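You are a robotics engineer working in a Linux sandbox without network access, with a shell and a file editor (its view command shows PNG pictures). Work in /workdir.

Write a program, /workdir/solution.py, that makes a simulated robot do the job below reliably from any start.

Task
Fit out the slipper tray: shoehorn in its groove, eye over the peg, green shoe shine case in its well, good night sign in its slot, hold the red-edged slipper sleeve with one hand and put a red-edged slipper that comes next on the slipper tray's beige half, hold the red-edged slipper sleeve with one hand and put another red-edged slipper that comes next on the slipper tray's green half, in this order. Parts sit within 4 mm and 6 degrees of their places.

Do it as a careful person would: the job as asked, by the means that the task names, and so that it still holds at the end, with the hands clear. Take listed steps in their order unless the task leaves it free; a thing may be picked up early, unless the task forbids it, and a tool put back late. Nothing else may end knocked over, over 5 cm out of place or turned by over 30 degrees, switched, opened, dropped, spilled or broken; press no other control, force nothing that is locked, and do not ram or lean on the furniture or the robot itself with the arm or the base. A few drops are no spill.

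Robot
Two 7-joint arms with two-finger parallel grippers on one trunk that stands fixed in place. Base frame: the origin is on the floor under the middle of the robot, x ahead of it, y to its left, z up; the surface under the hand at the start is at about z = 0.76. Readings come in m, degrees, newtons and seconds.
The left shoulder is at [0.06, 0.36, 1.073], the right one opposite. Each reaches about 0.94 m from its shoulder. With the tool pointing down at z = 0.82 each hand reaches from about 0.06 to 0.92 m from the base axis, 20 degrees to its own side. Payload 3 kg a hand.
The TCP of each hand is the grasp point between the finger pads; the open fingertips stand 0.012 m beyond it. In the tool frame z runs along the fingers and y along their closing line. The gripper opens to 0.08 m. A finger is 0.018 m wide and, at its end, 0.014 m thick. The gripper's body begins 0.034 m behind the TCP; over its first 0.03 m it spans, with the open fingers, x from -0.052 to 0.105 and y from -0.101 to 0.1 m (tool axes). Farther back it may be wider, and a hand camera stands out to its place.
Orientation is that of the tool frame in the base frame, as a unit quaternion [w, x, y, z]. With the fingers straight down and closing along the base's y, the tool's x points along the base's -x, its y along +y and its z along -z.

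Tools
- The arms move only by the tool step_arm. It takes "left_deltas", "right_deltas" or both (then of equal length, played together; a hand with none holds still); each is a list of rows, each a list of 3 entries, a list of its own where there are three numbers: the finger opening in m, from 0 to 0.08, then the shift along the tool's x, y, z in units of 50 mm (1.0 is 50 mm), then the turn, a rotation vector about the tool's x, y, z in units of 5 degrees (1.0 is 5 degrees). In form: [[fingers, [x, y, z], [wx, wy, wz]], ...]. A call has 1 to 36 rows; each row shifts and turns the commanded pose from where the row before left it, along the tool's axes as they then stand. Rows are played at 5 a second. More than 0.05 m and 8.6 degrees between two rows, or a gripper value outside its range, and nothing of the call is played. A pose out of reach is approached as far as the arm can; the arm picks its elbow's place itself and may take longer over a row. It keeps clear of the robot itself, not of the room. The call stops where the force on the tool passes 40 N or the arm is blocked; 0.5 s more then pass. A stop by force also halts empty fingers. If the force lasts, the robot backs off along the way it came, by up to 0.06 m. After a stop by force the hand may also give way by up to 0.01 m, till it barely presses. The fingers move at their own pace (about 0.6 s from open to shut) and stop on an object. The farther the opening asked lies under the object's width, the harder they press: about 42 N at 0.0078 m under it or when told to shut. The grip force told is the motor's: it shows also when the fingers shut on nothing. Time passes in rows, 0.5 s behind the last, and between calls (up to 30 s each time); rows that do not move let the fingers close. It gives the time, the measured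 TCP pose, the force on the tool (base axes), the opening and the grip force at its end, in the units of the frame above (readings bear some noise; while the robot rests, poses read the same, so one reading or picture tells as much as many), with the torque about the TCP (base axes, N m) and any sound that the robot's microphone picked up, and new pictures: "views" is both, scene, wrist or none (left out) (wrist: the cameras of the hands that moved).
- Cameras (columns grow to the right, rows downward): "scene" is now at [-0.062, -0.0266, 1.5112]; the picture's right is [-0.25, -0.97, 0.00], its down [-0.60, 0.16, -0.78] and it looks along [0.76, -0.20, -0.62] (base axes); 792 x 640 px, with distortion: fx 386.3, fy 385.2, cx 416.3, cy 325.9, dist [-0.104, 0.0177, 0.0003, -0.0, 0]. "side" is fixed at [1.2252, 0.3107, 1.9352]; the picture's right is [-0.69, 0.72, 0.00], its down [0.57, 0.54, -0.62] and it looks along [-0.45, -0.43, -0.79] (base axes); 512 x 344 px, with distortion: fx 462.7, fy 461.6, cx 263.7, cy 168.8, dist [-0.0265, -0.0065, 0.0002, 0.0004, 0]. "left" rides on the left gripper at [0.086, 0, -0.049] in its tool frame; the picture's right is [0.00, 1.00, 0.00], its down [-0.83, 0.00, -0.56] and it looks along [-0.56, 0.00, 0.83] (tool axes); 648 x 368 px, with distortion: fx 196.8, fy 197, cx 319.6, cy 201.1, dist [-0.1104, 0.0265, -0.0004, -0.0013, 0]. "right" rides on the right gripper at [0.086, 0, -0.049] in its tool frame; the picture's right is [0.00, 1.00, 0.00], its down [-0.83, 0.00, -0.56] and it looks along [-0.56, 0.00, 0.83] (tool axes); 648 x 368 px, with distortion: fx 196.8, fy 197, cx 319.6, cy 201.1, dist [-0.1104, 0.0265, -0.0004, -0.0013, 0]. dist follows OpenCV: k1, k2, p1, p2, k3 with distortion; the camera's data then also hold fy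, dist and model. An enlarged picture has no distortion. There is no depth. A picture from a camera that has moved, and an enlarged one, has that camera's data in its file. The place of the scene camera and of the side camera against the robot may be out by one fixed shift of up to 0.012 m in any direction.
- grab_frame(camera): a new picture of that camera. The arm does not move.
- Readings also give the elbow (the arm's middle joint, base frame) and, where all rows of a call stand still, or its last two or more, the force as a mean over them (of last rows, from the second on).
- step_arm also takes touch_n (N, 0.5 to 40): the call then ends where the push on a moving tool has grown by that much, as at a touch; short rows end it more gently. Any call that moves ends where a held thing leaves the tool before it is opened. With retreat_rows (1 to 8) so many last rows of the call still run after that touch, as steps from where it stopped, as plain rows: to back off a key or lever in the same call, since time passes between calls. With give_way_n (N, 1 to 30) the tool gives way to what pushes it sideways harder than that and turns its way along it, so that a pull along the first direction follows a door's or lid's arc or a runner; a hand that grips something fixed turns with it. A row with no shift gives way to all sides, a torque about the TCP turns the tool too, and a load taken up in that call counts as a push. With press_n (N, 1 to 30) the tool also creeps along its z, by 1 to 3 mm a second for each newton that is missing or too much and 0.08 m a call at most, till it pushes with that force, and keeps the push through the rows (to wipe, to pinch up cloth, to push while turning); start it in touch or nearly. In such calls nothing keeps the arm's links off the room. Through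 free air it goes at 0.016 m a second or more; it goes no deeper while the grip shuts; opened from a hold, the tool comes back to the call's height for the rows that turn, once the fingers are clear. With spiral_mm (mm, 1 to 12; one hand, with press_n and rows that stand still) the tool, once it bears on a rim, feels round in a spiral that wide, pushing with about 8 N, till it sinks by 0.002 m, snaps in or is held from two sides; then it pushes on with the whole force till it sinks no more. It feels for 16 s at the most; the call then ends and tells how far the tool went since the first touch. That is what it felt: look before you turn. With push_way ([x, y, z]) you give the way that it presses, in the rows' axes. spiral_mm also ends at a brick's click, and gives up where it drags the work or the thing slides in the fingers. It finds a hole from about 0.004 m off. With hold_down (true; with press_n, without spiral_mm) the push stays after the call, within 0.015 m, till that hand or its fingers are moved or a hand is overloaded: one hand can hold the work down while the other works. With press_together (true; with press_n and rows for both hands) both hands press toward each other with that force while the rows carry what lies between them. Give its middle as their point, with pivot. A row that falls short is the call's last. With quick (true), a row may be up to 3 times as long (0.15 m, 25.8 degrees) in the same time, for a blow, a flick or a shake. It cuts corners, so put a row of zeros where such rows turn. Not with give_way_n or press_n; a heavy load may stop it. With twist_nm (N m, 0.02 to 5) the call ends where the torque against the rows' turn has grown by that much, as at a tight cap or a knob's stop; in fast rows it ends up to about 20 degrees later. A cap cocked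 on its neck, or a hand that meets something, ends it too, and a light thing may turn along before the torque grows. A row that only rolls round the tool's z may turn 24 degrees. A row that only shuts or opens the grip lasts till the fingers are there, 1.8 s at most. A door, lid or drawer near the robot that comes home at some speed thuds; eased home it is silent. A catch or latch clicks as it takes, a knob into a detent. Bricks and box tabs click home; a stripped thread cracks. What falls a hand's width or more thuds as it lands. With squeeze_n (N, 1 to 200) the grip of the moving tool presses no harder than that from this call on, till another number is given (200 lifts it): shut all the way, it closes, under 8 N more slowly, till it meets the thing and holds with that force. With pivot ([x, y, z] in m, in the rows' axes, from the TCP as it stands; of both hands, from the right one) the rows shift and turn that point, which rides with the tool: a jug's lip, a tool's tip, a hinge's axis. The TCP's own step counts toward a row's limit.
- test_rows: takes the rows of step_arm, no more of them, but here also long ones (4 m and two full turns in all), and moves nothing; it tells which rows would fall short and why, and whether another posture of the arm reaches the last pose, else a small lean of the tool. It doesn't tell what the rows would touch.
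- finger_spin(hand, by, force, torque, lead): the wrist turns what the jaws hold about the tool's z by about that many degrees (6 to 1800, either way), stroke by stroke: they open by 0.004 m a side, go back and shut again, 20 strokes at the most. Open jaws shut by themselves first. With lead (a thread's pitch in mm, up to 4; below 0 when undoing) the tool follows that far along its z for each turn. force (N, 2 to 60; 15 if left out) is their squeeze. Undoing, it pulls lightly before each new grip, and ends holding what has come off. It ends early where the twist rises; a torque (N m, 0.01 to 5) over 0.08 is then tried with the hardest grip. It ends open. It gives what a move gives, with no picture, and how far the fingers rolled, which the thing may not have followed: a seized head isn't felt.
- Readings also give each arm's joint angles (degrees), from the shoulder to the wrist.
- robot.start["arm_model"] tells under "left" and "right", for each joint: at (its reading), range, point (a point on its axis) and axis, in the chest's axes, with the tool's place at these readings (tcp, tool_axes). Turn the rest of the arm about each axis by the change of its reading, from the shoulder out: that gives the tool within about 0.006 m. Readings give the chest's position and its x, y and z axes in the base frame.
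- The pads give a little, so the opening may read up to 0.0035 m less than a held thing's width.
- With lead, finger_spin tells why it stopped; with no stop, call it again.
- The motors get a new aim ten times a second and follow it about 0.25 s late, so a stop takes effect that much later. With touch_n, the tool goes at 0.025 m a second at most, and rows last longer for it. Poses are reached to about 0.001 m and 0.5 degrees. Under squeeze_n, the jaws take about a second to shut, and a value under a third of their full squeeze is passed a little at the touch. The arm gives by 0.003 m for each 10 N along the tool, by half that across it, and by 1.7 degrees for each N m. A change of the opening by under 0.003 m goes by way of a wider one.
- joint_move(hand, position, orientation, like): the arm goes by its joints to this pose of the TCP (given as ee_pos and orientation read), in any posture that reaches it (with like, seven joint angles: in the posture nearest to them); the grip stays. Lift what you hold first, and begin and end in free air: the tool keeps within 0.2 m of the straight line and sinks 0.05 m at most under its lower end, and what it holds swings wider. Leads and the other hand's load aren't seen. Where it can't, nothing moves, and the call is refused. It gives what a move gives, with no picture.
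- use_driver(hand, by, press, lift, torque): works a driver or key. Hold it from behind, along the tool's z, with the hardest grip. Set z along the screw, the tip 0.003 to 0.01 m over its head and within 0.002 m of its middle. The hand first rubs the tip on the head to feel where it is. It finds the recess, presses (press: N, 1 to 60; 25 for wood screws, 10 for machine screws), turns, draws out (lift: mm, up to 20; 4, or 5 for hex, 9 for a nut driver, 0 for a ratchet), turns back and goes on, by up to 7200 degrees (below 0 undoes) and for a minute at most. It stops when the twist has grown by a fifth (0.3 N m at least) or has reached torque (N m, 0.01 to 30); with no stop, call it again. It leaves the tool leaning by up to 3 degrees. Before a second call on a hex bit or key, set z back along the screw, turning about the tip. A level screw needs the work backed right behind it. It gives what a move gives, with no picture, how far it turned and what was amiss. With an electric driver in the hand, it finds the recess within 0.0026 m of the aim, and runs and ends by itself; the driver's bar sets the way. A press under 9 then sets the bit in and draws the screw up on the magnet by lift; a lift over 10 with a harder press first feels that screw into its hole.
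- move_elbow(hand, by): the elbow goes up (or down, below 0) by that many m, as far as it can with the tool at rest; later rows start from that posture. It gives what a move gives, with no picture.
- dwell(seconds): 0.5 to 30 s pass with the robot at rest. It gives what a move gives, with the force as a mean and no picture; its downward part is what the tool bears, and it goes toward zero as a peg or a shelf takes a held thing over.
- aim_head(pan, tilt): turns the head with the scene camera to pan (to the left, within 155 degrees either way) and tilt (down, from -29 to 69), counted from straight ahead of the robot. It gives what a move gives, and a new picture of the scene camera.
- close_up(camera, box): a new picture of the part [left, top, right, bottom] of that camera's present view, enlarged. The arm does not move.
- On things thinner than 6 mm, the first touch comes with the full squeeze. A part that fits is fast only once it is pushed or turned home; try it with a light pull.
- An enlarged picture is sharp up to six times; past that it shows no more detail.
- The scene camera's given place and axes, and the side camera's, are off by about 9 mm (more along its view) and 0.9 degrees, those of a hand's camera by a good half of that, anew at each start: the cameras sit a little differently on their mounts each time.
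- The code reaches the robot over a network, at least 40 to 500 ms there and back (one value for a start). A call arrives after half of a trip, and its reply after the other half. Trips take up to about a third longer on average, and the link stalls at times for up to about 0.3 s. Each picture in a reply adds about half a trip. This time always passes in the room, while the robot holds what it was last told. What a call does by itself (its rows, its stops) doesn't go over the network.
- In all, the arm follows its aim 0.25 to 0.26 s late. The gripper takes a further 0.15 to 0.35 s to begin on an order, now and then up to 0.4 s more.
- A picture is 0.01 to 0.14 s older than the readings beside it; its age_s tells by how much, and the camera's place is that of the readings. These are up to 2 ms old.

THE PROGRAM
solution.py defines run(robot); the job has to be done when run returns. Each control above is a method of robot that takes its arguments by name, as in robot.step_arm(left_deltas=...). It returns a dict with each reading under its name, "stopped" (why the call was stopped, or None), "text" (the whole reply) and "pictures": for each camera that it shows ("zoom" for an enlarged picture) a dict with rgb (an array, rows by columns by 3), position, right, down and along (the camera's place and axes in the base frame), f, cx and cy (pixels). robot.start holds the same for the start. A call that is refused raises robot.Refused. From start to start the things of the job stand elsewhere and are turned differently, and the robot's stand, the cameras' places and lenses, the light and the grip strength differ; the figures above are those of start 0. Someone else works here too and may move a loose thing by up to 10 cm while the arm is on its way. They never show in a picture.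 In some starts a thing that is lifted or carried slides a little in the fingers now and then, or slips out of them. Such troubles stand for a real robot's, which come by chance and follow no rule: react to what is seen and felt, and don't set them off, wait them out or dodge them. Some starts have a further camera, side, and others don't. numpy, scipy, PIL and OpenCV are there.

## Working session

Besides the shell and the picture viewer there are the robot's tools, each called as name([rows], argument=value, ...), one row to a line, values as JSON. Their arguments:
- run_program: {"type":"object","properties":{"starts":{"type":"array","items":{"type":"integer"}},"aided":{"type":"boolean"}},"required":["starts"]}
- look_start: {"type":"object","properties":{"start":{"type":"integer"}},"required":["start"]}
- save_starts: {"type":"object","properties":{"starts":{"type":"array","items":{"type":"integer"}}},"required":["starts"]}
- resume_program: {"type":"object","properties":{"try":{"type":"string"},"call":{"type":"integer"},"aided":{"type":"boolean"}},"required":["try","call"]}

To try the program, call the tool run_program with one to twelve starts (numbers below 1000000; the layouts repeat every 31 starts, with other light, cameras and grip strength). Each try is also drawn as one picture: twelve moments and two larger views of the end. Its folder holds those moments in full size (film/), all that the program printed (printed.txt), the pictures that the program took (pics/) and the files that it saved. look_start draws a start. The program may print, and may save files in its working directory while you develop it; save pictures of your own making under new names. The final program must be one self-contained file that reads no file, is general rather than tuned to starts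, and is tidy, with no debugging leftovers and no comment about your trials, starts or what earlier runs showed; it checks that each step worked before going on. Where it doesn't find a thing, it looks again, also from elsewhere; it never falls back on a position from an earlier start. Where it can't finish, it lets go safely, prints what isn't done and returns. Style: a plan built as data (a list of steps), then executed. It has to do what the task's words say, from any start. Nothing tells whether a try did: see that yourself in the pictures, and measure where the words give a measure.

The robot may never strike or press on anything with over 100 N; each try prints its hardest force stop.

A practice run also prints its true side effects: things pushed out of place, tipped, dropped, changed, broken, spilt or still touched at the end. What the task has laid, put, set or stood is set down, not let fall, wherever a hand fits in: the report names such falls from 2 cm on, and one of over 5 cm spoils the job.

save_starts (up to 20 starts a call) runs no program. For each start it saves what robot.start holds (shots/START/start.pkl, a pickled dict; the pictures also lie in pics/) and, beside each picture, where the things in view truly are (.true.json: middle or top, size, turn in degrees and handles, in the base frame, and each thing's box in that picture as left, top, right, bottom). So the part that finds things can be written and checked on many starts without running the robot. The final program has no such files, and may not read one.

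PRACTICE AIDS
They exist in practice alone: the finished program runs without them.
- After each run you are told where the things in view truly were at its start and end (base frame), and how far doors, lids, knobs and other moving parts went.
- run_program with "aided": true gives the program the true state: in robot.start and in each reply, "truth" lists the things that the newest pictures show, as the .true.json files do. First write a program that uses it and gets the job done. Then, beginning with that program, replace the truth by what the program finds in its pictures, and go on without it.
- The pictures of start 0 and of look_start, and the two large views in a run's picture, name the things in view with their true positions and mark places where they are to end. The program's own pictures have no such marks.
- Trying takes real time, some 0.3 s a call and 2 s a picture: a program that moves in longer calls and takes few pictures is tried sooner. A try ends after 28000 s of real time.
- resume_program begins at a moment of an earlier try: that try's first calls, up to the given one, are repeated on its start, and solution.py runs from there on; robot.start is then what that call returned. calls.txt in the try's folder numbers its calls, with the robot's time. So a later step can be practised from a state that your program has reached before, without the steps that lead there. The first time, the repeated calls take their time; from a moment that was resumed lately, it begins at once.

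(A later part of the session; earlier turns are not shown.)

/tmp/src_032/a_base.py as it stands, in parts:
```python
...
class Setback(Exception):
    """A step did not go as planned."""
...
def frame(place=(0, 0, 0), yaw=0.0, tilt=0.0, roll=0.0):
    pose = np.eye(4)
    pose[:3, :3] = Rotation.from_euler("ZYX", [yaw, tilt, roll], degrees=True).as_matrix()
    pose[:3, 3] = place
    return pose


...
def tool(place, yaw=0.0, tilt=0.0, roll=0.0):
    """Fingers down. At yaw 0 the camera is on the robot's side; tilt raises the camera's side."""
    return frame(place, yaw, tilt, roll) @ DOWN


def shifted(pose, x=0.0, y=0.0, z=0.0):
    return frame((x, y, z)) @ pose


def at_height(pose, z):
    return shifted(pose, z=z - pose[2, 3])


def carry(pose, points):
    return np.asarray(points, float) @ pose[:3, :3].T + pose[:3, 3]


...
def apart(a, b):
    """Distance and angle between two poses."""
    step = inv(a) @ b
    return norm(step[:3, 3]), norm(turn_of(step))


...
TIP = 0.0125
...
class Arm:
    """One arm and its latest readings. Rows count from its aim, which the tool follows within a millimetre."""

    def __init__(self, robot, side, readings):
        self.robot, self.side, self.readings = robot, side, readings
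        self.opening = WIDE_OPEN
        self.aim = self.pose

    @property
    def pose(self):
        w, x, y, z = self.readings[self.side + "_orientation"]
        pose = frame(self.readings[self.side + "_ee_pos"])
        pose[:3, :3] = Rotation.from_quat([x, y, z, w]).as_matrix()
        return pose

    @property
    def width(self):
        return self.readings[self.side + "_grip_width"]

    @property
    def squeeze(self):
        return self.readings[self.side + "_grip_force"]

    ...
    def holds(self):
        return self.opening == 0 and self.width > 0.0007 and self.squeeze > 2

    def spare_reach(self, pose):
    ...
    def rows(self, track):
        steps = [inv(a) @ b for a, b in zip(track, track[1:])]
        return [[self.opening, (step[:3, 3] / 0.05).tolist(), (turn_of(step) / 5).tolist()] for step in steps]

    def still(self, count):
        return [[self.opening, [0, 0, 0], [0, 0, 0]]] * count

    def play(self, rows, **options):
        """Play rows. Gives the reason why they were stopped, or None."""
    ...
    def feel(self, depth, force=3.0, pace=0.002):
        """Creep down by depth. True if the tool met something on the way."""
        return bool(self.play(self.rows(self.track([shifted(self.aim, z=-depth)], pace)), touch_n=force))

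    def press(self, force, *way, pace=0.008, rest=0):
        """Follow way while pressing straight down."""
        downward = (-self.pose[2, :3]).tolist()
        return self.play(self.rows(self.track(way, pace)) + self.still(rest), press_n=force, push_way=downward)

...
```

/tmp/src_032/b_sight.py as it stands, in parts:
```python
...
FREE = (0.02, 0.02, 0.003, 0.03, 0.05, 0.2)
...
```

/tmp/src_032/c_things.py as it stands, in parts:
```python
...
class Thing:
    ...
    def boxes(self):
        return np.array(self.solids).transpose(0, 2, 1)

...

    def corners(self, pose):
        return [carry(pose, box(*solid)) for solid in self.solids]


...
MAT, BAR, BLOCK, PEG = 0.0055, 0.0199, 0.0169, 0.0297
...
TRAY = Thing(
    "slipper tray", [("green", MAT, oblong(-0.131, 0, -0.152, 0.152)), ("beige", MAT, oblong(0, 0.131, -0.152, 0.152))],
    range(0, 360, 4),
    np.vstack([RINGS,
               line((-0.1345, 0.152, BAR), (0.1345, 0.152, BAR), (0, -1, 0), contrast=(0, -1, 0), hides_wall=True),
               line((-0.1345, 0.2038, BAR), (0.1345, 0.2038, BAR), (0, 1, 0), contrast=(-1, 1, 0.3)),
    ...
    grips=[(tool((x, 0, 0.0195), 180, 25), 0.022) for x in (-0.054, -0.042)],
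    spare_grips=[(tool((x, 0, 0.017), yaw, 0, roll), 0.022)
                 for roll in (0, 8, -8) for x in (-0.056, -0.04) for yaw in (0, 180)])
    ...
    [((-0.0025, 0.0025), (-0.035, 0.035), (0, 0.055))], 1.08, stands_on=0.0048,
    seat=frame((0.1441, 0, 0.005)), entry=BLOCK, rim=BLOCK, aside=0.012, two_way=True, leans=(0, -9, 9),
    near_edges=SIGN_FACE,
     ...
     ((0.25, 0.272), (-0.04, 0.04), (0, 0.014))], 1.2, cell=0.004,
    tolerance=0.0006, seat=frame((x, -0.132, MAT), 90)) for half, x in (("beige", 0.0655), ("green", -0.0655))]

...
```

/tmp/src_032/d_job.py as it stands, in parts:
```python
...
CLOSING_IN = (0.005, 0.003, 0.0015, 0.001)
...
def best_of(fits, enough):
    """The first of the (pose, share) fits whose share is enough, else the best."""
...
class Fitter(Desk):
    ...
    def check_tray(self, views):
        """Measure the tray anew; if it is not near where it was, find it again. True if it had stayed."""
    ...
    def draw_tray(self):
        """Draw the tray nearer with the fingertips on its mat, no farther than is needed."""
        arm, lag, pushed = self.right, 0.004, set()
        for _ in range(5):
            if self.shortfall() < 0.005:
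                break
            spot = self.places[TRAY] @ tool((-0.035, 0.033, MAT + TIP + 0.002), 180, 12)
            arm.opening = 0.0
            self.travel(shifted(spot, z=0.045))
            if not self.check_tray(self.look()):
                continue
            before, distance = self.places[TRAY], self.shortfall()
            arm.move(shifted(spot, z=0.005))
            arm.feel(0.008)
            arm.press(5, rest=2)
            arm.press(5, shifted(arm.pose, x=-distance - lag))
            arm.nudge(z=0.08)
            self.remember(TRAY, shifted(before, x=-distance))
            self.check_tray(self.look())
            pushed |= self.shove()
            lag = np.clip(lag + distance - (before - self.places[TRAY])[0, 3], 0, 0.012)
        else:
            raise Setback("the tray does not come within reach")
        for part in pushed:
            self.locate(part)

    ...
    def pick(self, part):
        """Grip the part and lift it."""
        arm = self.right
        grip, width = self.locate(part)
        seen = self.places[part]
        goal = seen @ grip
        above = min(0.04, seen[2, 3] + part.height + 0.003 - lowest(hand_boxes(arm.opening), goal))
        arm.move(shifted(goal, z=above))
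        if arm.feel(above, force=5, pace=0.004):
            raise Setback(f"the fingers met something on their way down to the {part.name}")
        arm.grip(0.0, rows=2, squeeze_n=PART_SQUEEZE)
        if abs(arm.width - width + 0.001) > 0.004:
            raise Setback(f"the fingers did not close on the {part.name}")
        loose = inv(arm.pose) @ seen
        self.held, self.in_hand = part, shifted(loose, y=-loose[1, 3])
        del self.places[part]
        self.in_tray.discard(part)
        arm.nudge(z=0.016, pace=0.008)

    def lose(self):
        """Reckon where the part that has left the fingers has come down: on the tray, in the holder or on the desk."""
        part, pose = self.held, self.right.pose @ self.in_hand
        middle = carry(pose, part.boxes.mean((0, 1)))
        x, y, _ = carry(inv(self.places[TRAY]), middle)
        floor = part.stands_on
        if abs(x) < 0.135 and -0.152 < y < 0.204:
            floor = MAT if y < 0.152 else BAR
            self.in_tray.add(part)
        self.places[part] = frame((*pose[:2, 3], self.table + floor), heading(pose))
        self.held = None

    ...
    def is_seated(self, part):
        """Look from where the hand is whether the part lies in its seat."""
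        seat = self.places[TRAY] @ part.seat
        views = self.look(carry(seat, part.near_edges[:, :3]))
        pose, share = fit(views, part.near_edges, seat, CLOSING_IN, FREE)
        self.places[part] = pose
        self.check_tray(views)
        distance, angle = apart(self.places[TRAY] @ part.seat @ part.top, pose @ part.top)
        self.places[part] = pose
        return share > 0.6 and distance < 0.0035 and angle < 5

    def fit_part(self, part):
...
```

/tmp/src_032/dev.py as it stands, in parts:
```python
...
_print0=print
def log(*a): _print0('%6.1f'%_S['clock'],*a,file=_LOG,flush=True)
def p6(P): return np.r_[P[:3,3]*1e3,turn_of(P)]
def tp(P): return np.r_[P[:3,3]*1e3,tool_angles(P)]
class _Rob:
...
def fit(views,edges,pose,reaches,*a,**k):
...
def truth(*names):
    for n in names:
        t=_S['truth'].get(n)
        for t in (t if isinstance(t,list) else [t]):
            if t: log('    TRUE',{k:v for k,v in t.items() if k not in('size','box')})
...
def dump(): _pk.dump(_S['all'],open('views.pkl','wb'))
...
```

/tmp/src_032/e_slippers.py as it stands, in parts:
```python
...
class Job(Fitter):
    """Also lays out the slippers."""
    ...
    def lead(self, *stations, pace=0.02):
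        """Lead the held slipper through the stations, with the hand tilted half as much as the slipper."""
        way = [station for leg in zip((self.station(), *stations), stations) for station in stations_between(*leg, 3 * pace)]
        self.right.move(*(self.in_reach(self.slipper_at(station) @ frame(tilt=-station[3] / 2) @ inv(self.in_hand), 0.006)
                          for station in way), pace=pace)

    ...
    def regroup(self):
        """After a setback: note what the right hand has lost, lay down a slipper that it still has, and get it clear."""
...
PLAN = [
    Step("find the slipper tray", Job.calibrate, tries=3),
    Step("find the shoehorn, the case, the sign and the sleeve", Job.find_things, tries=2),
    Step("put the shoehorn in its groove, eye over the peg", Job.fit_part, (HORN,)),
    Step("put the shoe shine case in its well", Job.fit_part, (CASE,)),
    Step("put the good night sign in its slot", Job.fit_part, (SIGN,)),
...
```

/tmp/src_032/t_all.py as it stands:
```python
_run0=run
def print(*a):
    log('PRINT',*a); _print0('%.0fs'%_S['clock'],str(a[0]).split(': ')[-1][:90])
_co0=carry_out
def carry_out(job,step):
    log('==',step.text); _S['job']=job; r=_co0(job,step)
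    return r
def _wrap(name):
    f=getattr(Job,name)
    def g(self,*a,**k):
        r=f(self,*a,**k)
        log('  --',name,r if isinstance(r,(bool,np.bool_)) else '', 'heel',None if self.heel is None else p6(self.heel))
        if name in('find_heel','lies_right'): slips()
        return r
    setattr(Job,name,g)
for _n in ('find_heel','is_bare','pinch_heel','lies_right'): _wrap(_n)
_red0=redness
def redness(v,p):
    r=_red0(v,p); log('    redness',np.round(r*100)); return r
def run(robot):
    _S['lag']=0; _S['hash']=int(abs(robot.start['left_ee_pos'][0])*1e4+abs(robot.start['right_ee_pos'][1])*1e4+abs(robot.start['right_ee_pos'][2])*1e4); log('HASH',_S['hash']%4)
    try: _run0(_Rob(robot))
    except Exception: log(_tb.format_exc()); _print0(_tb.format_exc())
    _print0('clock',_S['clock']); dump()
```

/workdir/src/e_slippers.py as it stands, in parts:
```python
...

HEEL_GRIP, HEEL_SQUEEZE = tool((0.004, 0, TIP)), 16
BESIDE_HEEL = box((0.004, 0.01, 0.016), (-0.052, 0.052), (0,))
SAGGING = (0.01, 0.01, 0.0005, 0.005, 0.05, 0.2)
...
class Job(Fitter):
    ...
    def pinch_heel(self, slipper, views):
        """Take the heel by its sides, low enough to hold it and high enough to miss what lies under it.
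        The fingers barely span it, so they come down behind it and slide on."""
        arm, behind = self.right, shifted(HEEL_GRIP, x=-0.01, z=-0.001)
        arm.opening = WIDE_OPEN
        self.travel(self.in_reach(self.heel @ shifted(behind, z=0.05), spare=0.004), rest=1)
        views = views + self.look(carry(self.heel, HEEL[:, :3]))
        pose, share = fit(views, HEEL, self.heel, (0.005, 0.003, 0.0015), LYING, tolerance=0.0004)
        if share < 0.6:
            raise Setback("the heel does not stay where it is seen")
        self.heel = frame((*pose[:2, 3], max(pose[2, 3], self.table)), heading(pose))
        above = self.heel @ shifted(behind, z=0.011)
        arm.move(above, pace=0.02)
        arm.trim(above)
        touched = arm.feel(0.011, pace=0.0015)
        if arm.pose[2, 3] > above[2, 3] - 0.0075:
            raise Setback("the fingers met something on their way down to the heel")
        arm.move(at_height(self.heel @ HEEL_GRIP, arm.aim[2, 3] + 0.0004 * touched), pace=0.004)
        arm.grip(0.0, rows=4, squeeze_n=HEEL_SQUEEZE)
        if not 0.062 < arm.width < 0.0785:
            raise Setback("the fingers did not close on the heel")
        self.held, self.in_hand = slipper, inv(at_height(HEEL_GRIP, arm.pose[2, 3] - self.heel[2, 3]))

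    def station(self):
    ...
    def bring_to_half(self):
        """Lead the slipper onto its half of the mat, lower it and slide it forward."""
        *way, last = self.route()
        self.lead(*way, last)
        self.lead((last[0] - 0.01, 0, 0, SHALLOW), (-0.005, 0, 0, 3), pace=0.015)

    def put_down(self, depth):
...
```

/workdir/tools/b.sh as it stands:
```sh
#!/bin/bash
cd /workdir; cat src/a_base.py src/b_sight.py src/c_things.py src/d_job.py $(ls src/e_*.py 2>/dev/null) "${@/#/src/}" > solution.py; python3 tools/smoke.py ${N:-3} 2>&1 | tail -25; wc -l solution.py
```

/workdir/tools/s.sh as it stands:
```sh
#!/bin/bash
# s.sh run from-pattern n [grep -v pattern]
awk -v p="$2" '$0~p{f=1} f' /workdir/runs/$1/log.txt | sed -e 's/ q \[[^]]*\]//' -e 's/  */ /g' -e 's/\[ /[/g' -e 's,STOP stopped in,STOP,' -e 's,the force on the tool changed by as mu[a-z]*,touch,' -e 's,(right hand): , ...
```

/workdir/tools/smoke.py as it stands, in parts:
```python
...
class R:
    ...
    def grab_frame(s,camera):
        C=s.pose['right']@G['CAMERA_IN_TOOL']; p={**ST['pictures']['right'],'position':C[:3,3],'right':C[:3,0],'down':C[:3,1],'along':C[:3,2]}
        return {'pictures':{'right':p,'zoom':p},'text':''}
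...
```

```bash
cd /workdir && python3 - <<'EOF'
def sub(p,*pairs):
    s=open(p).read()
    for a,b in pairs:
        assert s.count(a)==1,(p,a,s.count(a)); s=s.replace(a,b)
    open(p,'w').write(s)
sub('src/a_base.py',('''        return self.opening == 0 and self.width > 0.0007 and self.squeeze > 2
''','''        """Whether the shut fingers have something between them. A fold of film takes hardly any squeeze."""
        return self.opening == 0 and self.width > 0.0007 and (self.squeeze > 2 or self.width < 0.003)
'''))
sub('src/c_things.py',('tool((x, 0, 0.017), yaw, 0, roll)','tool((x, 0, 0.017 + 0.00025 * abs(roll)), yaw, 0, roll)'),
 ('leans=(0, -9, 9)','leans=(0, -5, 5, -10, 10)'),('frame((x, -0.132, MAT), 90)','frame((x, -0.134, MAT), 90)'))
sub('src/d_job.py',('''        arm, lag, pushed = self.right, 0.004, set()
        for _ in range(5):
''','''        arm, pushed = self.right, set()
        for force in (8, 10, 12, 12, 12, 12):
'''),('''            arm.press(5, rest=2)
            arm.press(5, shifted(arm.pose, x=-distance - lag))
''','''            arm.press(force, rest=3)
            arm.press(force, shifted(arm.pose, x=-distance - 0.001))
'''),('''            lag = np.clip(lag + distance - (before - self.places[TRAY])[0, 3], 0, 0.012)
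''',''),
('''        if arm.feel(above, force=5, pace=0.004):
''','''        if arm.feel(above, force=5, pace=0.004) and arm.pose[2, 3] > goal[2, 3] + 0.002:
'''),
('''        pose, share = fit(views, part.near_edges, seat, CLOSING_IN, FREE)
        self.places[part] = pose
        self.check_tray(views)
        distance, angle = apart(self.places[TRAY] @ part.seat @ part.top, pose @ part.top)
        self.places[part] = pose
        return share > 0.6 and distance < 0.0035 and angle < 5
''','''        pose, share = best_of((fit(views, part.near_edges, seat @ frame(tilt=lean), CLOSING_IN, FREE)
                               for lean in part.leans), 0.72)
        self.places[part] = pose = pose if share > 0.6 else seat
        self.check_tray(views)
        self.places[part] = pose
        distance, angle = apart(self.places[TRAY] @ part.seat @ part.middle, pose @ part.middle)
        return share > 0.6 and distance < 0.0033 and angle < 5
'''),
("        middle = carry(pose, part.boxes.mean((0, 1)))\n        x, y, _ = carry(inv(self.places[TRAY]), middle)\n","        x, y, _ = (inv(self.places[TRAY]) @ pose @ part.middle)[:3, 3]\n"))
sub('src/c_things.py',('''    def corners(self, pose):''','''    @property
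    def middle(self):
        return frame(self.boxes.mean((0, 1)))

    def corners(self, pose):'''))
sub('src/e_slippers.py',('HEEL_GRIP, HEEL_SQUEEZE = tool((0.004, 0, TIP)), 16\n','''# The heel tapers, so it creeps forward in the fingers: once as they shut, and once more on the way to the tray.
HEEL_GRIP, HEEL_SQUEEZE, HEEL_CREEP = tool((0.004, 0, TIP)), 20, frame((0.002, 0, 0))
'''),('inv(at_height(HEEL_GRIP, arm.pose[2, 3] - self.heel[2, 3]))\n','inv(at_height(HEEL_GRIP, arm.pose[2, 3] - self.heel[2, 3])) @ HEEL_CREEP\n'),
('''        self.lead(*way, last)
''','''        self.lead(*way, last)
        self.in_hand = self.in_hand @ HEEL_CREEP
'''))
EOF
cat > src/t_drop.py <<'EOF'
# deliberate drops in rigid-only tries
import random as _rnd
_mv0=Arm.move
def _drop_move(self,*way,**k):
    job=_S['job']; D=_S['drop']
    if self.side=='right' and job.held is D[0] and D[1] is not None and _sys._getframe(1).f_code.co_name=='travel':
        track=self.track(way); n=max(1,int(D[1]*(len(track)-1))); D[1]=None
        self.play(self.rows(track[:n+1][-37:]) if n<36 else self.rows(track[:n+1]))
        w=self.width; self.opening=min(w+0.012,0.08); self.play(self.still(4)); self.opening=0.0; self.play(self.still(5))
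        log('DROP',D[0].name,tp(self.pose),'part',p6(self.pose@job.in_hand)); job.robot.grab_frame(camera='scene'); job.robot.grab_frame(camera='right'); truth(D[2])
        t=_S['truth'].get(D[2]); _print0('DROP',D[2],np.round((self.pose@job.in_hand@D[0].middle)[:3,3],3).tolist(),'->',t and (t['centre'],t['yaw'],t['tilt'],t['foot_top_z']))
        raise Setback('dropped')
    return _mv0(self,*way,**k)
def run(robot):
    _S['lag']=0; h=int(abs(robot.start['left_ee_pos'][0])*1e4+abs(robot.start['right_ee_pos'][1])*1e4+abs(robot.start['right_ee_pos'][2])*1e4); _rnd.seed(h)
    job=Job(_Rob(robot)); _S['job']=job; _S['drop']=[None,None,None]; Arm.move=_drop_move
    try:
        for step in PLAN[:2]: carry_out(job,step)
        for step,n in zip(PLAN[2:5],('shoehorn','shoe shine case','good night sign')):
            part=step.arguments[0]
            if part.name not in DROPS and part.name not in ALSO: continue
            _S['drop']=[part,_rnd.random() if part.name in DROPS else None,n]; step.tries=3
            ok=carry_out(job,step); _print0('OK' if ok else 'FAILED',n); truth(n)
            if not ok: job.regroup()
            if job.held: break
    except Exception: log(_tb.format_exc()); _print0(_tb.format_exc())
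    dump()
DROPS=('shoehorn','shoe shine case','good night sign'); ALSO=()
EOF
tools/b.sh dev.py t_all.py; cat src/a_base.py src/b_sight.py src/c_things.py src/d_job.py src/e_slippers.py src/dev.py src/t_all.py src/t_drop.py > solution.py
```

```text
0 2 ['0s The slipper tray is fitted out.', 'clock 0.0']
1 3 ['0s The slipper tray is fitted out.']
2 4 ['0s The slipper tray is fitted out.']
1535 solution.py
```

run_program(starts=[0,2,3,5,9,11,16,18], aided=true)

```text
start 0: the program ran to its end; ended at 226 s after 133 calls; force stops 0; side effects: none; picture: runs/033_start0/film.png
truly, at the start (base frame, m): shoehorn middle [0.48, -0.258, 0.768], turned -5.0 degrees; shoe shine case middle [0.607, -0.334, 0.773], turned 150.0 degrees; good night sign middle [0.598, -0.147, 0.792], turned -112.0 degrees; red-edged slipper middle [0.59, 0.096, 0.773]; red-edged slipper sleeve middle [0.59, 0.074, 0.769]; slipper tray's beige half top [0.89, -0.324, 0.765], turned -90.0 degrees; red-edged slipper middle [0.59, 0.095, 0.764]; slipper tray's green half top [0.759, -0.324, 0.765], turned -90.0 degrees; coaster middle [0.76, 0.145, 0.763], turned -90.0 degrees; sign holder middle [0.598, -0.147, 0.767], turned -112.0 degrees; coaster middle [0.76, 0.27, 0.763], turned -90.0 degrees; sponge middle [0.755, -0.02, 0.776]
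truly, at the end (base frame, m): shoehorn middle [0.831, -0.148, 0.78], turned -91.0 degrees; shoe shine case middle [0.697, -0.146, 0.785], turned 90.0 degrees; good night sign middle [0.932, -0.327, 0.792], turned -91.0 degrees; red-edged slipper middle [0.59, 0.096, 0.773]; red-edged slipper sleeve middle [0.59, 0.074, 0.769]; slipper tray's beige half top [0.853, -0.325, 0.765], turned -91.0 degrees; red-edged slipper middle [0.59, 0.095, 0.764]; slipper tray's green half top [0.722, -0.323, 0.765], turned -91.0 degrees; slipper tray middle [0.797, -0.3, 0.775], turned -91.0 degrees; night light middle [1.135, -0.36, 0.835], turned -90.0 degrees; water bottle middle [1.1, -0.52, 0.847], turned -110.0 degrees; lid middle [1.1, -0.52, 0.931], turned -110.0 degrees; water bottle middle [1.105, -0.59, 0.847], turned -95.0 degrees; lid middle [1.105, -0.59, 0.931], turned -95.0 degrees; sponge middle [0.755, -0.02, 0.776]; slipper sleeve middle [0.95, -0.679, 0.769]
DROP shoehorn [0.559, -0.239, 0.819] -> ([0.506, -0.25, 0.768], 14.0, 0, [0.76, 0.776])
75s dropped
OK shoehorn
DROP shoe shine case [0.64, -0.288, 0.818] -> ([0.591, -0.291, 0.773], 151.0, 0, [0.76, 0.786])
130s dropped
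OK shoe shine case
DROP good night sign [0.597, -0.147, 0.848] -> ([0.603, -0.147, 0.797], -114.0, 14, [0.765, 0.83])
190s dropped
OK good night sign

start 2: the program ran to its end; ended at 295 s after 176 calls; force stops 0; side effects: none; picture: runs/033_start2/film.png
truly, at the start (base frame, m): shoehorn middle [0.519, -0.161, 0.768], turned -175.0 degrees; shoe shine case middle [0.628, -0.274, 0.773], turned -114.0 degrees; good night sign middle [0.625, -0.091, 0.792], turned -75.0 degrees; red-edged slipper middle [0.59, 0.146, 0.773]; red-edged slipper sleeve middle [0.59, 0.124, 0.769]; slipper tray's beige half top [0.89, -0.274, 0.765], turned -90.0 degrees; red-edged slipper middle [0.59, 0.145, 0.764]; slipper tray's green half top [0.759, -0.274, 0.765], turned -90.0 degrees; sponge middle [0.755, 0.03, 0.776]; sign holder middle [0.625, -0.091, 0.767], turned -75.0 degrees; coaster middle [0.76, 0.195, 0.763], turned -90.0 degrees; coaster middle [0.76, 0.32, 0.763], turned -90.0 degrees
truly, at the end (base frame, m): shoehorn middle [0.711, -0.152, 0.775], turned -88.0 degrees; shoe shine case middle [0.7, -0.093, 0.785], turned -90.0 degrees; good night sign middle [0.707, -0.192, 0.778], turned -99.0 degrees; red-edged slipper middle [0.59, 0.146, 0.773]; red-edged slipper sleeve middle [0.59, 0.124, 0.769]; slipper tray's beige half top [0.858, -0.273, 0.765], turned -90.0 degrees; red-edged slipper middle [0.59, 0.145, 0.764]; slipper tray's green half top [0.727, -0.272, 0.765], turned -90.0 degrees; slipper tray middle [0.801, -0.249, 0.775], turned -90.0 degrees; sign holder middle [0.625, -0.091, 0.767], turned -75.0 degrees; sponge middle [0.755, 0.03, 0.776]; coaster middle [0.76, 0.32, 0.763], turned -90.0 degrees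; lid middle [1.1, -0.47, 0.931], turned -110.0 degrees; slipper sleeve middle [0.774, -0.609, 0.769]
DROP shoehorn [0.711, -0.115, 0.849] -> ([0.712, -0.134, 0.783], -106.0, 21, [0.763, 0.804])
54s dropped
74s there is no way to grip the shoehorn
92s there is no way to grip the shoehorn
FAILED shoehorn
DROP shoe shine case [0.742, -0.092, 0.818] -> ([0.741, -0.091, 0.793], -90.0, 0, [0.78, 0.806])
110s dropped
OK shoe shine case
DROP good night sign [0.693, -0.135, 0.846] -> ([0.707, -0.192, 0.778], -99.0, 90, [0.765, 0.79])
146s dropped
207s the good night sign is nowhere to be seen
292s the good night sign is nowhere to be seen
FAILED good night sign

start 3: the program ran to its end; ended at 101 s after 83 calls; force stops 0; side effects: shoe sponge is still touched; picture: runs/033_start3/film.png
truly, at the start (base frame, m): shoehorn middle [0.506, -0.134, 0.768], turned 156.0 degrees; shoe shine case middle [0.489, -0.005, 0.773], turned 44.0 degrees; good night sign middle [0.625, 0.014, 0.792], turned -78.0 degrees; red-edged slipper middle [0.59, 0.245, 0.764]; red-edged slipper sleeve middle [0.59, 0.224, 0.769]; slipper tray's beige half top [0.89, -0.174, 0.765], turned -90.0 degrees; red-edged slipper middle [0.59, 0.246, 0.773]; slipper tray's green half top [0.759, -0.174, 0.765], turned -90.0 degrees; slipper tray middle [0.834, -0.15, 0.775], turned -90.0 degrees; sign holder middle [0.625, 0.014, 0.767], turned -78.0 degrees; sponge middle [0.755, 0.13, 0.776]; slipper sleeve middle [0.774, -0.509, 0.769]; coaster middle [0.76, 0.295, 0.763], turned -90.0 degrees; grey-edged slipper middle [0.776, -0.53, 0.776]; grey-edged slipper middle [0.774, -0.531, 0.764]; coaster middle [0.76, 0.42, 0.763], turned -90.0 degrees
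truly, at the end (base frame, m): shoehorn middle [0.83, 0.003, 0.78], turned -91.0 degrees; shoe shine case middle [0.654, 0.006, 0.811], turned 89.0 degrees; good night sign middle [0.619, 0.013, 0.792], turned -80.0 degrees; red-edged slipper middle [0.59, 0.245, 0.764]; red-edged slipper sleeve middle [0.59, 0.224, 0.769]; slipper tray's beige half top [0.852, -0.176, 0.765], turned -91.0 degrees; red-edged slipper middle [0.59, 0.246, 0.773]; slipper tray's green half top [0.721, -0.173, 0.765], turned -91.0 degrees; sign holder middle [0.623, 0.013, 0.767], turned -80.0 degrees; sponge middle [0.755, 0.13, 0.776]; slipper tray middle [0.796, -0.151, 0.775], turned -91.0 degrees; coaster middle [0.76, 0.295, 0.763], turned -90.0 degrees; coaster middle [0.76, 0.42, 0.763], turned -90.0 degrees; wooden tray middle [0.99, 0.265, 0.791], turned -90.0 degrees
DROP shoehorn [0.53, -0.121, 0.85] -> ([0.527, -0.124, 0.768], 168.0, 0, [0.76, 0.776])
49s dropped
OK shoehorn
DROP shoe shine case [0.571, 0.001, 0.848] -> ([0.572, 0.001, 0.773], 67.0, 0, [0.76, 0.786])
88s dropped
98s the shoe shine case cannot be made out in the fingers
101s the shoe shine case cannot be made out in the fingers
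FAILED shoe shine case

start 5: the program ran to its end; ended at 126 s after 101 calls; force stops 0; side effects: shoe sponge is still touched; picture: runs/033_start5/film.png
truly, at the start (base frame, m): shoehorn middle [0.469, 0.039, 0.768], turned 1.0 degrees; shoe shine case middle [0.536, 0.024, 0.773], turned 4.0 degrees; good night sign middle [0.648, 0.0, 0.792], turned -88.0 degrees; red-edged slipper middle [0.59, 0.246, 0.773]; red-edged slipper sleeve middle [0.59, 0.224, 0.769]; slipper tray's beige half top [0.89, -0.174, 0.765], turned -90.0 degrees; red-edged slipper middle [0.59, 0.245, 0.764]; slipper tray's green half top [0.759, -0.174, 0.765], turned -90.0 degrees; coaster middle [0.76, 0.295, 0.763], turned -90.0 degrees; sponge middle [0.755, 0.13, 0.776]; coaster middle [0.76, 0.42, 0.763], turned -90.0 degrees; sign holder middle [0.648, 0.0, 0.767], turned -88.0 degrees; slipper tray middle [0.834, -0.15, 0.775], turned -90.0 degrees; wooden tray middle [0.99, 0.265, 0.791], turned -90.0 degrees
truly, at the end (base frame, m): shoehorn middle [0.832, 0.002, 0.78], turned -91.0 degrees; shoe shine case middle [0.653, 0.005, 0.805], turned 89.0 degrees; good night sign middle [0.625, 0.003, 0.794], turned -91.0 degrees; red-edged slipper middle [0.59, 0.246, 0.773]; red-edged slipper sleeve middle [0.59, 0.224, 0.769]; slipper tray's beige half top [0.852, -0.176, 0.765], turned -91.0 degrees; red-edged slipper middle [0.59, 0.245, 0.764]; slipper tray's green half top [0.721, -0.173, 0.765], turned -91.0 degrees; sign holder middle [0.635, 0.002, 0.771], turned -91.0 degrees; sponge middle [0.755, 0.13, 0.776]; slipper tray middle [0.796, -0.151, 0.775], turned -91.0 degrees; coaster middle [0.76, 0.295, 0.763], turned -90.0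 degrees; coaster middle [0.76, 0.42, 0.763], turned -90.0 degrees; wooden tray middle [0.99, 0.265, 0.791], turned -90.0 degrees
DROP shoehorn [0.695, -0.145, 0.838] -> ([0.691, -0.157, 0.773], 170.0, 0, [0.765, 0.781])
61s dropped
OK shoehorn
DROP shoe shine case [0.536, 0.025, 0.825] -> ([0.536, 0.024, 0.773], 4.0, 0, [0.76, 0.786])
112s dropped
125s out of reach
126s out of reach
FAILED shoe shine case

start 9: the program ran to its end; ended at 252 s after 140 calls; force stops 0; side effects: none; picture: runs/033_start9/film.png
truly, at the start (base frame, m): shoehorn middle [0.51, -0.294, 0.768], turned 33.0 degrees; shoe shine case middle [0.618, -0.265, 0.773], turned 64.0 degrees; good night sign middle [0.617, -0.157, 0.792], turned -64.0 degrees; red-edged slipper middle [0.59, 0.095, 0.764]; red-edged slipper sleeve middle [0.59, 0.074, 0.769]; slipper tray's beige half top [0.89, -0.324, 0.765], turned -90.0 degrees; red-edged slipper middle [0.59, 0.096, 0.773]; slipper tray's green half top [0.759, -0.324, 0.765], turned -90.0 degrees; sign holder middle [0.617, -0.157, 0.767], turned -64.0 degrees; coaster middle [0.76, 0.145, 0.763], turned -90.0 degrees; sponge middle [0.755, -0.02, 0.776]; coaster middle [0.76, 0.27, 0.763], turned -90.0 degrees; slipper tray middle [0.834, -0.3, 0.775], turned -90.0 degrees; slipper sleeve middle [0.774, -0.659, 0.769]; grey-edged slipper middle [0.776, -0.68, 0.776]
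truly, at the end (base frame, m): shoehorn middle [0.831, -0.147, 0.78], turned -91.0 degrees; shoe shine case middle [0.697, -0.145, 0.785], turned 89.0 degrees; good night sign middle [0.609, -0.17, 0.777], turned -104.0 degrees; red-edged slipper middle [0.59, 0.095, 0.764]; red-edged slipper sleeve middle [0.59, 0.074, 0.769]; slipper tray's beige half top [0.853, -0.325, 0.765], turned -91.0 degrees; red-edged slipper middle [0.59, 0.096, 0.773]; slipper tray's green half top [0.722, -0.323, 0.765], turned -91.0 degrees; slipper tray middle [0.797, -0.3, 0.775], turned -91.0 degrees; sign holder middle [0.617, -0.157, 0.767], turned -64.0 degrees; sponge middle [0.755, -0.02, 0.776]
DROP shoehorn [0.526, -0.29, 0.819] -> ([0.524, -0.287, 0.768], 39.0, 0, [0.76, 0.776])
64s dropped
OK shoehorn
DROP shoe shine case [0.619, -0.265, 0.813] -> ([0.617, -0.265, 0.773], 54.0, 0, [0.76, 0.786])
113s dropped
OK shoe shine case
DROP good night sign [0.652, -0.175, 0.846] -> ([0.609, -0.17, 0.777], -104.0, 90, [0.775, 0.78])
162s dropped
203s the good night sign is nowhere to be seen
249s the good night sign is nowhere to be seen
FAILED good night sign

start 11: the program ran to its end; ended at 246 s after 149 calls; force stops 0; side effects: none; picture: runs/033_start11/film.png
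truly, at the start (base frame, m): shoehorn middle [0.58, -0.35, 0.768], turned -81.0 degrees; shoe shine case middle [0.515, -0.257, 0.773], turned 81.0 degrees; good night sign middle [0.617, -0.168, 0.792], turned -62.0 degrees; red-edged slipper middle [0.59, 0.095, 0.764]; red-edged slipper sleeve middle [0.59, 0.074, 0.769]; slipper tray's beige half top [0.89, -0.324, 0.765], turned -90.0 degrees; red-edged slipper middle [0.59, 0.096, 0.773]; slipper tray's green half top [0.759, -0.324, 0.765], turned -90.0 degrees; sign holder middle [0.617, -0.168, 0.767], turned -62.0 degrees; sponge middle [0.755, -0.02, 0.776]
truly, at the end (base frame, m): shoehorn middle [0.571, -0.358, 0.768], turned -70.0 degrees; shoe shine case middle [0.697, -0.144, 0.785], turned 90.0 degrees; good night sign middle [0.63, -0.196, 0.777], turned -50.0 degrees; red-edged slipper middle [0.59, 0.095, 0.764]; red-edged slipper sleeve middle [0.59, 0.074, 0.769]; slipper tray's beige half top [0.853, -0.325, 0.765], turned -91.0 degrees; red-edged slipper middle [0.59, 0.096, 0.773]; slipper tray's green half top [0.722, -0.323, 0.765], turned -91.0 degrees; sign holder middle [0.617, -0.168, 0.767], turned -62.0 degrees; slipper tray middle [0.797, -0.3, 0.775], turned -91.0 degrees; sponge middle [0.755, -0.02, 0.776]
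DROP shoehorn [0.573, -0.352, 0.819] -> ([0.563, -0.353, 0.768], -69.0, 0, [0.76, 0.776])
66s dropped
84s the held thing left the tool; the commanded pose is now the measured one
131s the held thing left the tool; the commanded pose is now the measured one
FAILED shoehorn
DROP shoe shine case [0.515, -0.258, 0.818] -> ([0.514, -0.258, 0.773], 81.0, 0, [0.76, 0.786])
152s dropped
OK shoe shine case
DROP good night sign [0.651, -0.186, 0.838] -> ([0.63, -0.196, 0.777], -50.0, 90, [0.775, 0.78])
200s dropped
227s there is no way to grip the good night sign
243s there is no way to grip the good night sign
FAILED good night sign

start 16: the program ran to its end; ended at 392 s after 222 calls; force stops 1, the hardest at 40 N; side effects: none; picture: runs/033_start16/film.png
truly, at the start (base frame, m): shoehorn middle [0.525, -0.149, 0.768], turned -58.0 degrees; shoe shine case middle [0.64, -0.145, 0.773], turned -4.0 degrees; good night sign middle [0.647, 0.009, 0.792], turned -103.0 degrees; red-edged slipper middle [0.59, 0.245, 0.764]; red-edged slipper sleeve middle [0.59, 0.224, 0.769]; slipper tray's beige half top [0.89, -0.174, 0.765], turned -90.0 degrees; red-edged slipper middle [0.59, 0.246, 0.773]; slipper tray's green half top [0.759, -0.174, 0.765], turned -90.0 degrees; sign holder middle [0.647, 0.009, 0.767], turned -103.0 degrees; sponge middle [0.755, 0.13, 0.776]; coaster middle [0.76, 0.295, 0.763], turned -90.0 degrees; slipper tray middle [0.834, -0.15, 0.775], turned -90.0 degrees; coaster middle [0.76, 0.42, 0.763], turned -90.0 degrees
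truly, at the end (base frame, m): shoehorn middle [0.669, -0.081, 0.777], turned -91.0 degrees; shoe shine case middle [0.699, 0.004, 0.785], turned 89.0 degrees; good night sign middle [0.779, -0.074, 0.775], turned -107.0 degrees; red-edged slipper middle [0.59, 0.245, 0.764]; red-edged slipper sleeve middle [0.59, 0.224, 0.769]; slipper tray's beige half top [0.855, -0.175, 0.765], turned -91.0 degrees; red-edged slipper middle [0.59, 0.246, 0.773]; slipper tray's green half top [0.724, -0.174, 0.765], turned -91.0 degrees; sign holder middle [0.625, 0.011, 0.767], turned -91.0 degrees; sponge middle [0.755, 0.13, 0.776]; slipper tray middle [0.799, -0.151, 0.775], turned -91.0 degrees; coaster middle [0.76, 0.295, 0.763], turned -90.0 degrees; coaster middle [0.76, 0.42, 0.763], turned -90.0 degrees
DROP shoehorn [0.657, -0.082, 0.815] -> ([0.666, -0.081, 0.777], -90.0, 3, [0.765, 0.788])
67s dropped
91s there is no way to grip the shoehorn
111s there is no way to grip the shoehorn
FAILED shoehorn
DROP shoe shine case [0.636, -0.146, 0.85] -> ([0.636, -0.147, 0.773], -1.0, 0, [0.76, 0.786])
130s dropped
143s the force on the tool passed its limit at 40 N (the readings are from after the stop); the
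OK shoe shine case
DROP good night sign [0.788, -0.092, 0.848] -> ([0.779, -0.074, 0.775], -107.0, 73, [0.765, 0.786])
196s dropped
289s there is no way to grip the good night sign
388s there is no way to grip the good night sign
FAILED good night sign

start 18: the program ran to its end; ended at 205 s after 140 calls; force stops 0; side effects: none; picture: runs/033_start18/film.png
truly, at the start (base frame, m): shoehorn middle [0.556, -0.119, 0.768], turned -171.0 degrees; shoe shine case middle [0.601, -0.33, 0.773], turned 72.0 degrees; good night sign middle [0.638, -0.186, 0.792], turned -106.0 degrees; red-edged slipper middle [0.59, 0.145, 0.764]; red-edged slipper sleeve middle [0.59, 0.124, 0.769]; slipper tray's beige half top [0.89, -0.274, 0.765], turned -90.0 degrees; red-edged slipper middle [0.59, 0.146, 0.773]; slipper tray's green half top [0.759, -0.274, 0.765], turned -90.0 degrees; coaster middle [0.76, 0.195, 0.763], turned -90.0 degrees; coaster middle [0.76, 0.32, 0.763], turned -90.0 degrees; sponge middle [0.755, 0.03, 0.776]; sign holder middle [0.638, -0.186, 0.767], turned -106.0 degrees; wooden tray middle [0.99, 0.165, 0.791], turned -90.0 degrees
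truly, at the end (base frame, m): shoehorn middle [0.838, -0.096, 0.78], turned -91.0 degrees; shoe shine case middle [0.737, -0.205, 0.778], turned -61.0 degrees; good night sign middle [0.939, -0.275, 0.792], turned -91.0 degrees; red-edged slipper middle [0.59, 0.145, 0.764]; red-edged slipper sleeve middle [0.59, 0.124, 0.769]; slipper tray's beige half top [0.86, -0.274, 0.765], turned -91.0 degrees; red-edged slipper middle [0.59, 0.146, 0.773]; slipper tray's green half top [0.729, -0.273, 0.765], turned -91.0 degrees; slipper tray middle [0.804, -0.25, 0.775], turned -91.0 degrees; night light middle [1.135, -0.31, 0.835], turned -90.0 degrees; water bottle middle [1.1, -0.47, 0.847], turned -110.0 degrees; lid middle [1.1, -0.47, 0.931], turned -110.0 degrees; water bottle middle [1.105, -0.54, 0.847], turned -95.0 degrees; lid middle [1.105, -0.54, 0.931], turned -95.0 degrees; sign holder middle [0.628, -0.213, 0.767], turned -102.0 degrees; sponge middle [0.755, 0.03, 0.776]
DROP shoehorn [0.554, -0.114, 0.85] -> ([0.554, -0.118, 0.768], -171.0, 0, [0.76, 0.776])
54s dropped
OK shoehorn
DROP shoe shine case [0.722, -0.13, 0.849] -> ([0.737, -0.205, 0.778], -61.0, 180, [0.765, 0.791])
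96s dropped
126s the shoe shine case is nowhere to be seen
156s the shoe shine case is nowhere to be seen
FAILED shoe shine case
DROP good night sign [0.634, -0.185, 0.827] -> ([0.628, -0.212, 0.792], -102.0, 0, [0.765, 0.82])
176s dropped
OK good night sign
```

```bash
cd /workdir; W=165 tools/s.sh 033_start3 "DROP shoe shine" 26 "spot|TRUE"; echo; W=165 tools/s.sh 033_start5 "DROP shoe shine" 22 "spot|TRUE"; echo; W=165 tools/s.sh 033_start11 "DROP shoehorn" 200 "spot|TRUE|fit " | head -32
```

```text
88.0 DROP shoe shine case [571.2 0.8 859.3 156.4 11.7 -0.1] part [571.4 0.8 834.6 0.1 0.4 -23.6]
88.0 PRINT put the shoe shine case in its well: dropped
89.2 #69 move<_drop_move<regroup r 1 [571.2 0.8 859.3 156.4 11.8 -0.1] F [0.0, 1.2, 0.6] w79.8/0.0 g0/18 
90.8 #71 move<_drop_move<travel r 1 [571.3 2. 834.4 156.4 12.2 0. ] F [-0.3, 0.1, 0.9] w79.8/48.4 g0/0 
90.8 fit fits #73 share 0.96 change [0.1 0.2 0. -0. 0. -0.2] at [571.5 0.9 760.2 0. 0. -23.7]
92.2 #74 move<_drop_move<pick r 1 [571. 1.9 804.5 156.4 11.8 0.2] F [-0.1, -0.1, 0.2] w79.8/48.4 g0/0 
93.8 #75 feel<pick<fit_part r 5 [572.3 0.1 784.4 156.4 11.8 0.2] F [-0.7, -0.1, -0.5] w79.8/48.4 g0/0 
95.3 #76 grip<pick<fit_part r 2 [572.8 -0.4 784.6 156.2 11.8 0.2] F [0.7, -0.3, 0.7] w79.8/33.7 g0/23 
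96.5 #77 move<_drop_move<nudge r 3 [573.1 0.9 800.1 156.4 11.8 0.2] F [-0.2, 0.4, -0.6] w79.8/33.7 g0/23 
98.5 #78 move<_drop_move<travel r 7 [658.1 5.3 823.7 178.5 12.1 0.1] F [-0.6, -0.1, 0.5] w79.8/33.7 g0/22 
98.5 fit > #80 share 0.48 change [-2.7 -0.1 2.8 0. -8.7 0. ] at [656. 5.5 820.3 179.8 -2.4 5.2]
98.5 fit > #80 share 0.35 change [6.1 -0.1 -5.1 0. -9.9 0. ] at [663. 5.3 825. 179.9 -2.4 3.4]
98.5 fit > #80 share 0.37 change [3.2 0. -3.5 0. 11.2 -0. ] at [660.5 5.2 817.8 175.9 -2.3 36.2]
98.5 fit > #80 share 0.19 change [-5.5 0. 7.5 -0. 6.1 0. ] at [654.3 5.3 800.2 177.4 -2.4 28.4]
98.5 fit > #80 share 0.35 change [-5.3 0. 4.9 0. -6.5 -0. ] at [653.9 5.4 797.8 179.6 -2.3 8.7]
98.5 fit > #80 share 0.26 change [1.6 -0. -4.2 0. -1. -0. ] at [658.8 5.3 803.2 178.9 -2.3 17.3]
98.5 PRINT put the shoe shine case in its well: the shoe shine case cannot be made out in the fingers
101.0 #81 move<_drop_move<shift_over r 4 [658.4 5.7 823.3 178.9 12.1 0.1] F [0.0, 0.0, -0.9] w79.8/33.7 g0/23 
101.0 fit > #83 share 0.44 change [-2.5 -0.1 3.1 0. -5.7 0. ] at [656.6 5.8 819.7 179.6 -1.8 10. ]
101.0 fit > #83 share 0.35 change [6.1 -0.1 -4.5 -0. -9.8 0. ] at [663.5 5.8 824. 179.8 -1.9 3.5]
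101.0 fit > #83 share 0.37 change [1.4 0. -1.8 0. 10.1 -0. ] at [659.4 5.7 815.4 176.3 -1.7 34.5]
101.0 fit > #83 share 0.19 change [-5.5 -0. 7.7 0. 5.5 -0. ] at [654.7 5.8 799.6 177.6 -1.8 27.4]
101.0 fit > #83 share 0.28 change [-6.1 0. 6. -0. -6.2 0. ] at [653.7 5.8 796.1 179.6 -1.8 9.2]
101.0 fit > #83 share 0.26 change [1.5 0. -3.4 -0. -1.4 0. ] at [659.1 5.7 802. 179. -1.8 16.7]
101.0 PRINT put the shoe shine case in its well: the shoe shine case cannot be made out in the fingers

112.4 DROP shoe shine case [536.5 24.4 835.7 93.9 11.9 0. ] part [536.5 24.9 811.6 0.1 0. -85.8]
112.4 PRINT put the shoe shine case in its well: dropped
113.6 #91 move<_drop_move<regroup r 1 [536.3 24.4 849.5 93.9 11.8 -0. ] F [0.4, 0.1, 0.1] w80.0/0.2 g0/24 
115.1 #93 move<_drop_move<travel r 1 [536.7 25. 834.5 94.4 11.9 0.1] F [0.3, 0.2, -0.3] w80.0/48.2 g0/0 
115.1 fit fits #95 share 0.96 change [0.7 -0.8 -0. -0. -0. -0.3] at [535.8 24.1 760.6 -0. -0. -86.1]
116.5 #96 move<_drop_move<pick r 1 [535.8 24.5 804.4 93.9 12. 0.1] F [0.1, 0.2, 0.7] w80.0/48.2 g0/0 
118.2 #97 feel<pick<fit_part r 5 [535.9 24.4 784.6 93.9 12. 0.1] F [0.1, 0.5, -1.0] w80.0/48.2 g0/0 
119.8 #98 grip<pick<fit_part r 2 [535.9 24.4 784.6 93.9 12. 0.1] F [0.5, 0.1, -0.7] w80.0/33.3 g0/33 
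121.0 #99 move<_drop_move<nudge r 3 [536.5 24.6 799.5 93.9 12. 0.1] F [0.2, 0.6, -0.5] w80.0/33.3 g0/34 
124.6 #100 move<_drop_move<travel r 15 [661.2 6.4 838.1 178.7 12.2 -0.3] F [1.7, 0.4, 19.2] w80.0/33.7 g0/35 
124.6 PRINT put the shoe shine case in its well: the right arm did not arrive: out of reach
126.2 #101 move<_drop_move<shift_over r 5 [656.2 5.5 813.2 178.9 12.4 -0.2] F [0.2, 2.1, 7.3] w80.0/33.3 g0/34 
126.2 PRINT put the shoe shine case in its well: the right arm did not arrive: out of reach

65.5 DROP shoehorn [585.1 -350.2 830.6 188.7 25.2 -0.2] part [638.7 -341.9 811.3 -0. -0.1 8.8]
65.5 PRINT put the shoehorn in its groove, eye over the peg: dropped
67.8 #41 move<_drop_move<regroup r 1 [585.1 -350. 849.8 188.6 25.2 -0.3] F [0.3, 1.1, 0.5] w80.0/0.1 g0/24 
69.9 #43 move<_drop_move<travel r 1 [584.3 -349.5 828.9 189. 24.8 0.2] F [0.2, -0.1, 0.0] w80.0/35.9 g0/0 
73.6 #47 move<_drop_move<travel r 2 [571.8 -349.8 830.1 200.8 25. 0.1] F [-0.8, 0.0, -0.9] w80.0/35.9 g0/0 
76.1 #50 move<_drop_move<pick r 1 [571.7 -349.8 794. 200.8 24.9 0.2] F [-0.2, 1.0, -0.4] w80.0/35.9 g0/0 
77.8 #51 feel<pick<fit_part r 4 [571.8 -350.3 780.2 200.8 24.9 0.2] F [-0.3, -0.2, 0.0] w80.0/35.9 g0/0 
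79.5 #52 grip<pick<fit_part r 2 [571.8 -350.2 780. 200.8 24.9 0.1] F [-0.3, -0.2, 0.3] w80.0/21.3 g0/33 
81.0 #53 move<_drop_move<nudge r 3 [572.2 -349.4 795. 200.8 24.9 0.2] F [-0.8, -1.0, 0.2] w80.0/21.3 g0/32 
83.6 #54 move<_drop_move<travel r 11 [705.9 -244.5 830.3 190.6 24.4 0.1] F [0.6, 1.5, -0.1] w80.0/0.0 g0/26 STOP row 7 the held thing left the tool; the comma 
83.6 PRINT put the shoehorn in its groove, eye over the peg: the right arm did not arrive: stopped in row 7 the held thing left the tool; the commanded pose is now t
84.7 #55 move<_drop_move<regroup r 1 [705.6 -248.2 850.2 190.4 24.5 0.1] F [-0.9, 0.4, -0.3] w80.0/0.0 g0/25 
86.7 #57 move<_drop_move<travel r 1 [716.5 -244.6 835.5 190.5 25. 0.2] F [-0.7, 0.1, -0.1] w80.0/36.1 g0/0 
94.2 #60 move<_drop_move<travel r 24 [660. -201. 1054.3 -0.2 21.7 0.1] F [0.4, -0.4, -0.5] w80.0/36.1 g0/0 
104.0 #63 move<_drop_move<travel r 25 [600.1 -316.2 830.1 198.6 24.9 0.1] F [0.2, 0.6, -0.5] w80.0/36.1 g0/0 
113.3 #66 move<_drop_move<travel r 25 [660.8 -201.4 1054.1 -0.2 21.9 -0. ] F [0.5, -0.2, -0.3] w80.0/36.1 g0/0 
121.1 #69 move<_drop_move<travel r 25 [532.3 -379.4 830.2 198.4 25.1 -0.2] F [-1.0, -0.5, -0.8] w80.0/36.1 g0/0 
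123.3 #72 move<_drop_move<pick r 1 [531.4 -378.6 794.8 198.4 25.1 0.1] F [0.1, 0.9, 0.1] w80.0/36.1 g0/0 
125.0 #73 feel<pick<fit_part r 4 [531.1 -378.1 778.9 198.3 25. -0.1] F [0.3, 0.0, -0.6] w80.0/36.1 g0/0 
126.7 #74 grip<pick<fit_part r 2 [531.2 -378.2 779.1 198.3 25. -0.1] F [-0.3, 0.3, -0.2] w80.0/21.4 g0/34 
128.2 #75 move<_drop_move<nudge r 3 [531.3 -378.5 794.7 198.3 25. -0.1] F [0.4, 0.1, -0.8] w80.0/21.4 g0/33 
131.0 #76 move<_drop_move<travel r 13 [670.9 -271.4 830.3 190.1 24.5 -0. ] F [0.9, 1.7, -0.8] w80.0/0.1 g0/26 STOP row 7 the held thing left the tool; the comma 
131.0 PRINT put the shoehorn in its groove, eye over the peg: the right arm did not arrive: stopped in row 7 the held thing left the tool; the commanded pose is now 
132.1 #77 move<_drop_move<regroup r 1 [670.2 -274.9 850.2 189.9 24.4 0. ] F [0.0, -0.3, -0.2] w80.0/0.1 g0/26 
132.1 == put the shoe shine case in its well
138.4 #79 move<_drop_move<travel r 25 [514.8 -259.8 834. -8.5 11.8 0.2] F [0.0, 0.5, 0.6] w80.0/48.1 g0/0 
140.7 #82 move<_drop_move<pick r 1 [516.1 -258.2 803.2 -9.2 11.9 0.1] F [-0.2, -0.4, 0.5] w80.0/48.1 g0/0 
142.6 #83 feel<pick<fit_part r 5 [515.7 -258.8 784.3 -9.2 11.9 0.1] F [0.0, -0.1, 0.1] w80.0/48.1 g0/0 
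144.8 #84 grip<pick<fit_part r 2 [515.7 -258.6 784.6 -9.2 12.1 0.1] F [0.1, -0.3, -0.3] w80.0/33.3 g0/33 
146.2 #85 move<_drop_move<nudge r 3 [515.5 -258.7 799.5 -9.2 12.1 0.1] F [0.8, 0.1, -0.3] w80.0/33.3 g0/33 
147.3 #86 _drop_move<travel<insert r 1 [516.1 -258.4 830. -9.2 12.1 0.1] F [0.1, -1.3, -1.4] w80.0/33.3 g0/33 
149.2 #87 _drop_move<travel<insert r 4 [515.1 -258.3 829.6 -9.2 12.1 0.1] F [-0.9, 0.2, -0.6] w80.0/45.3 g0/0 
```

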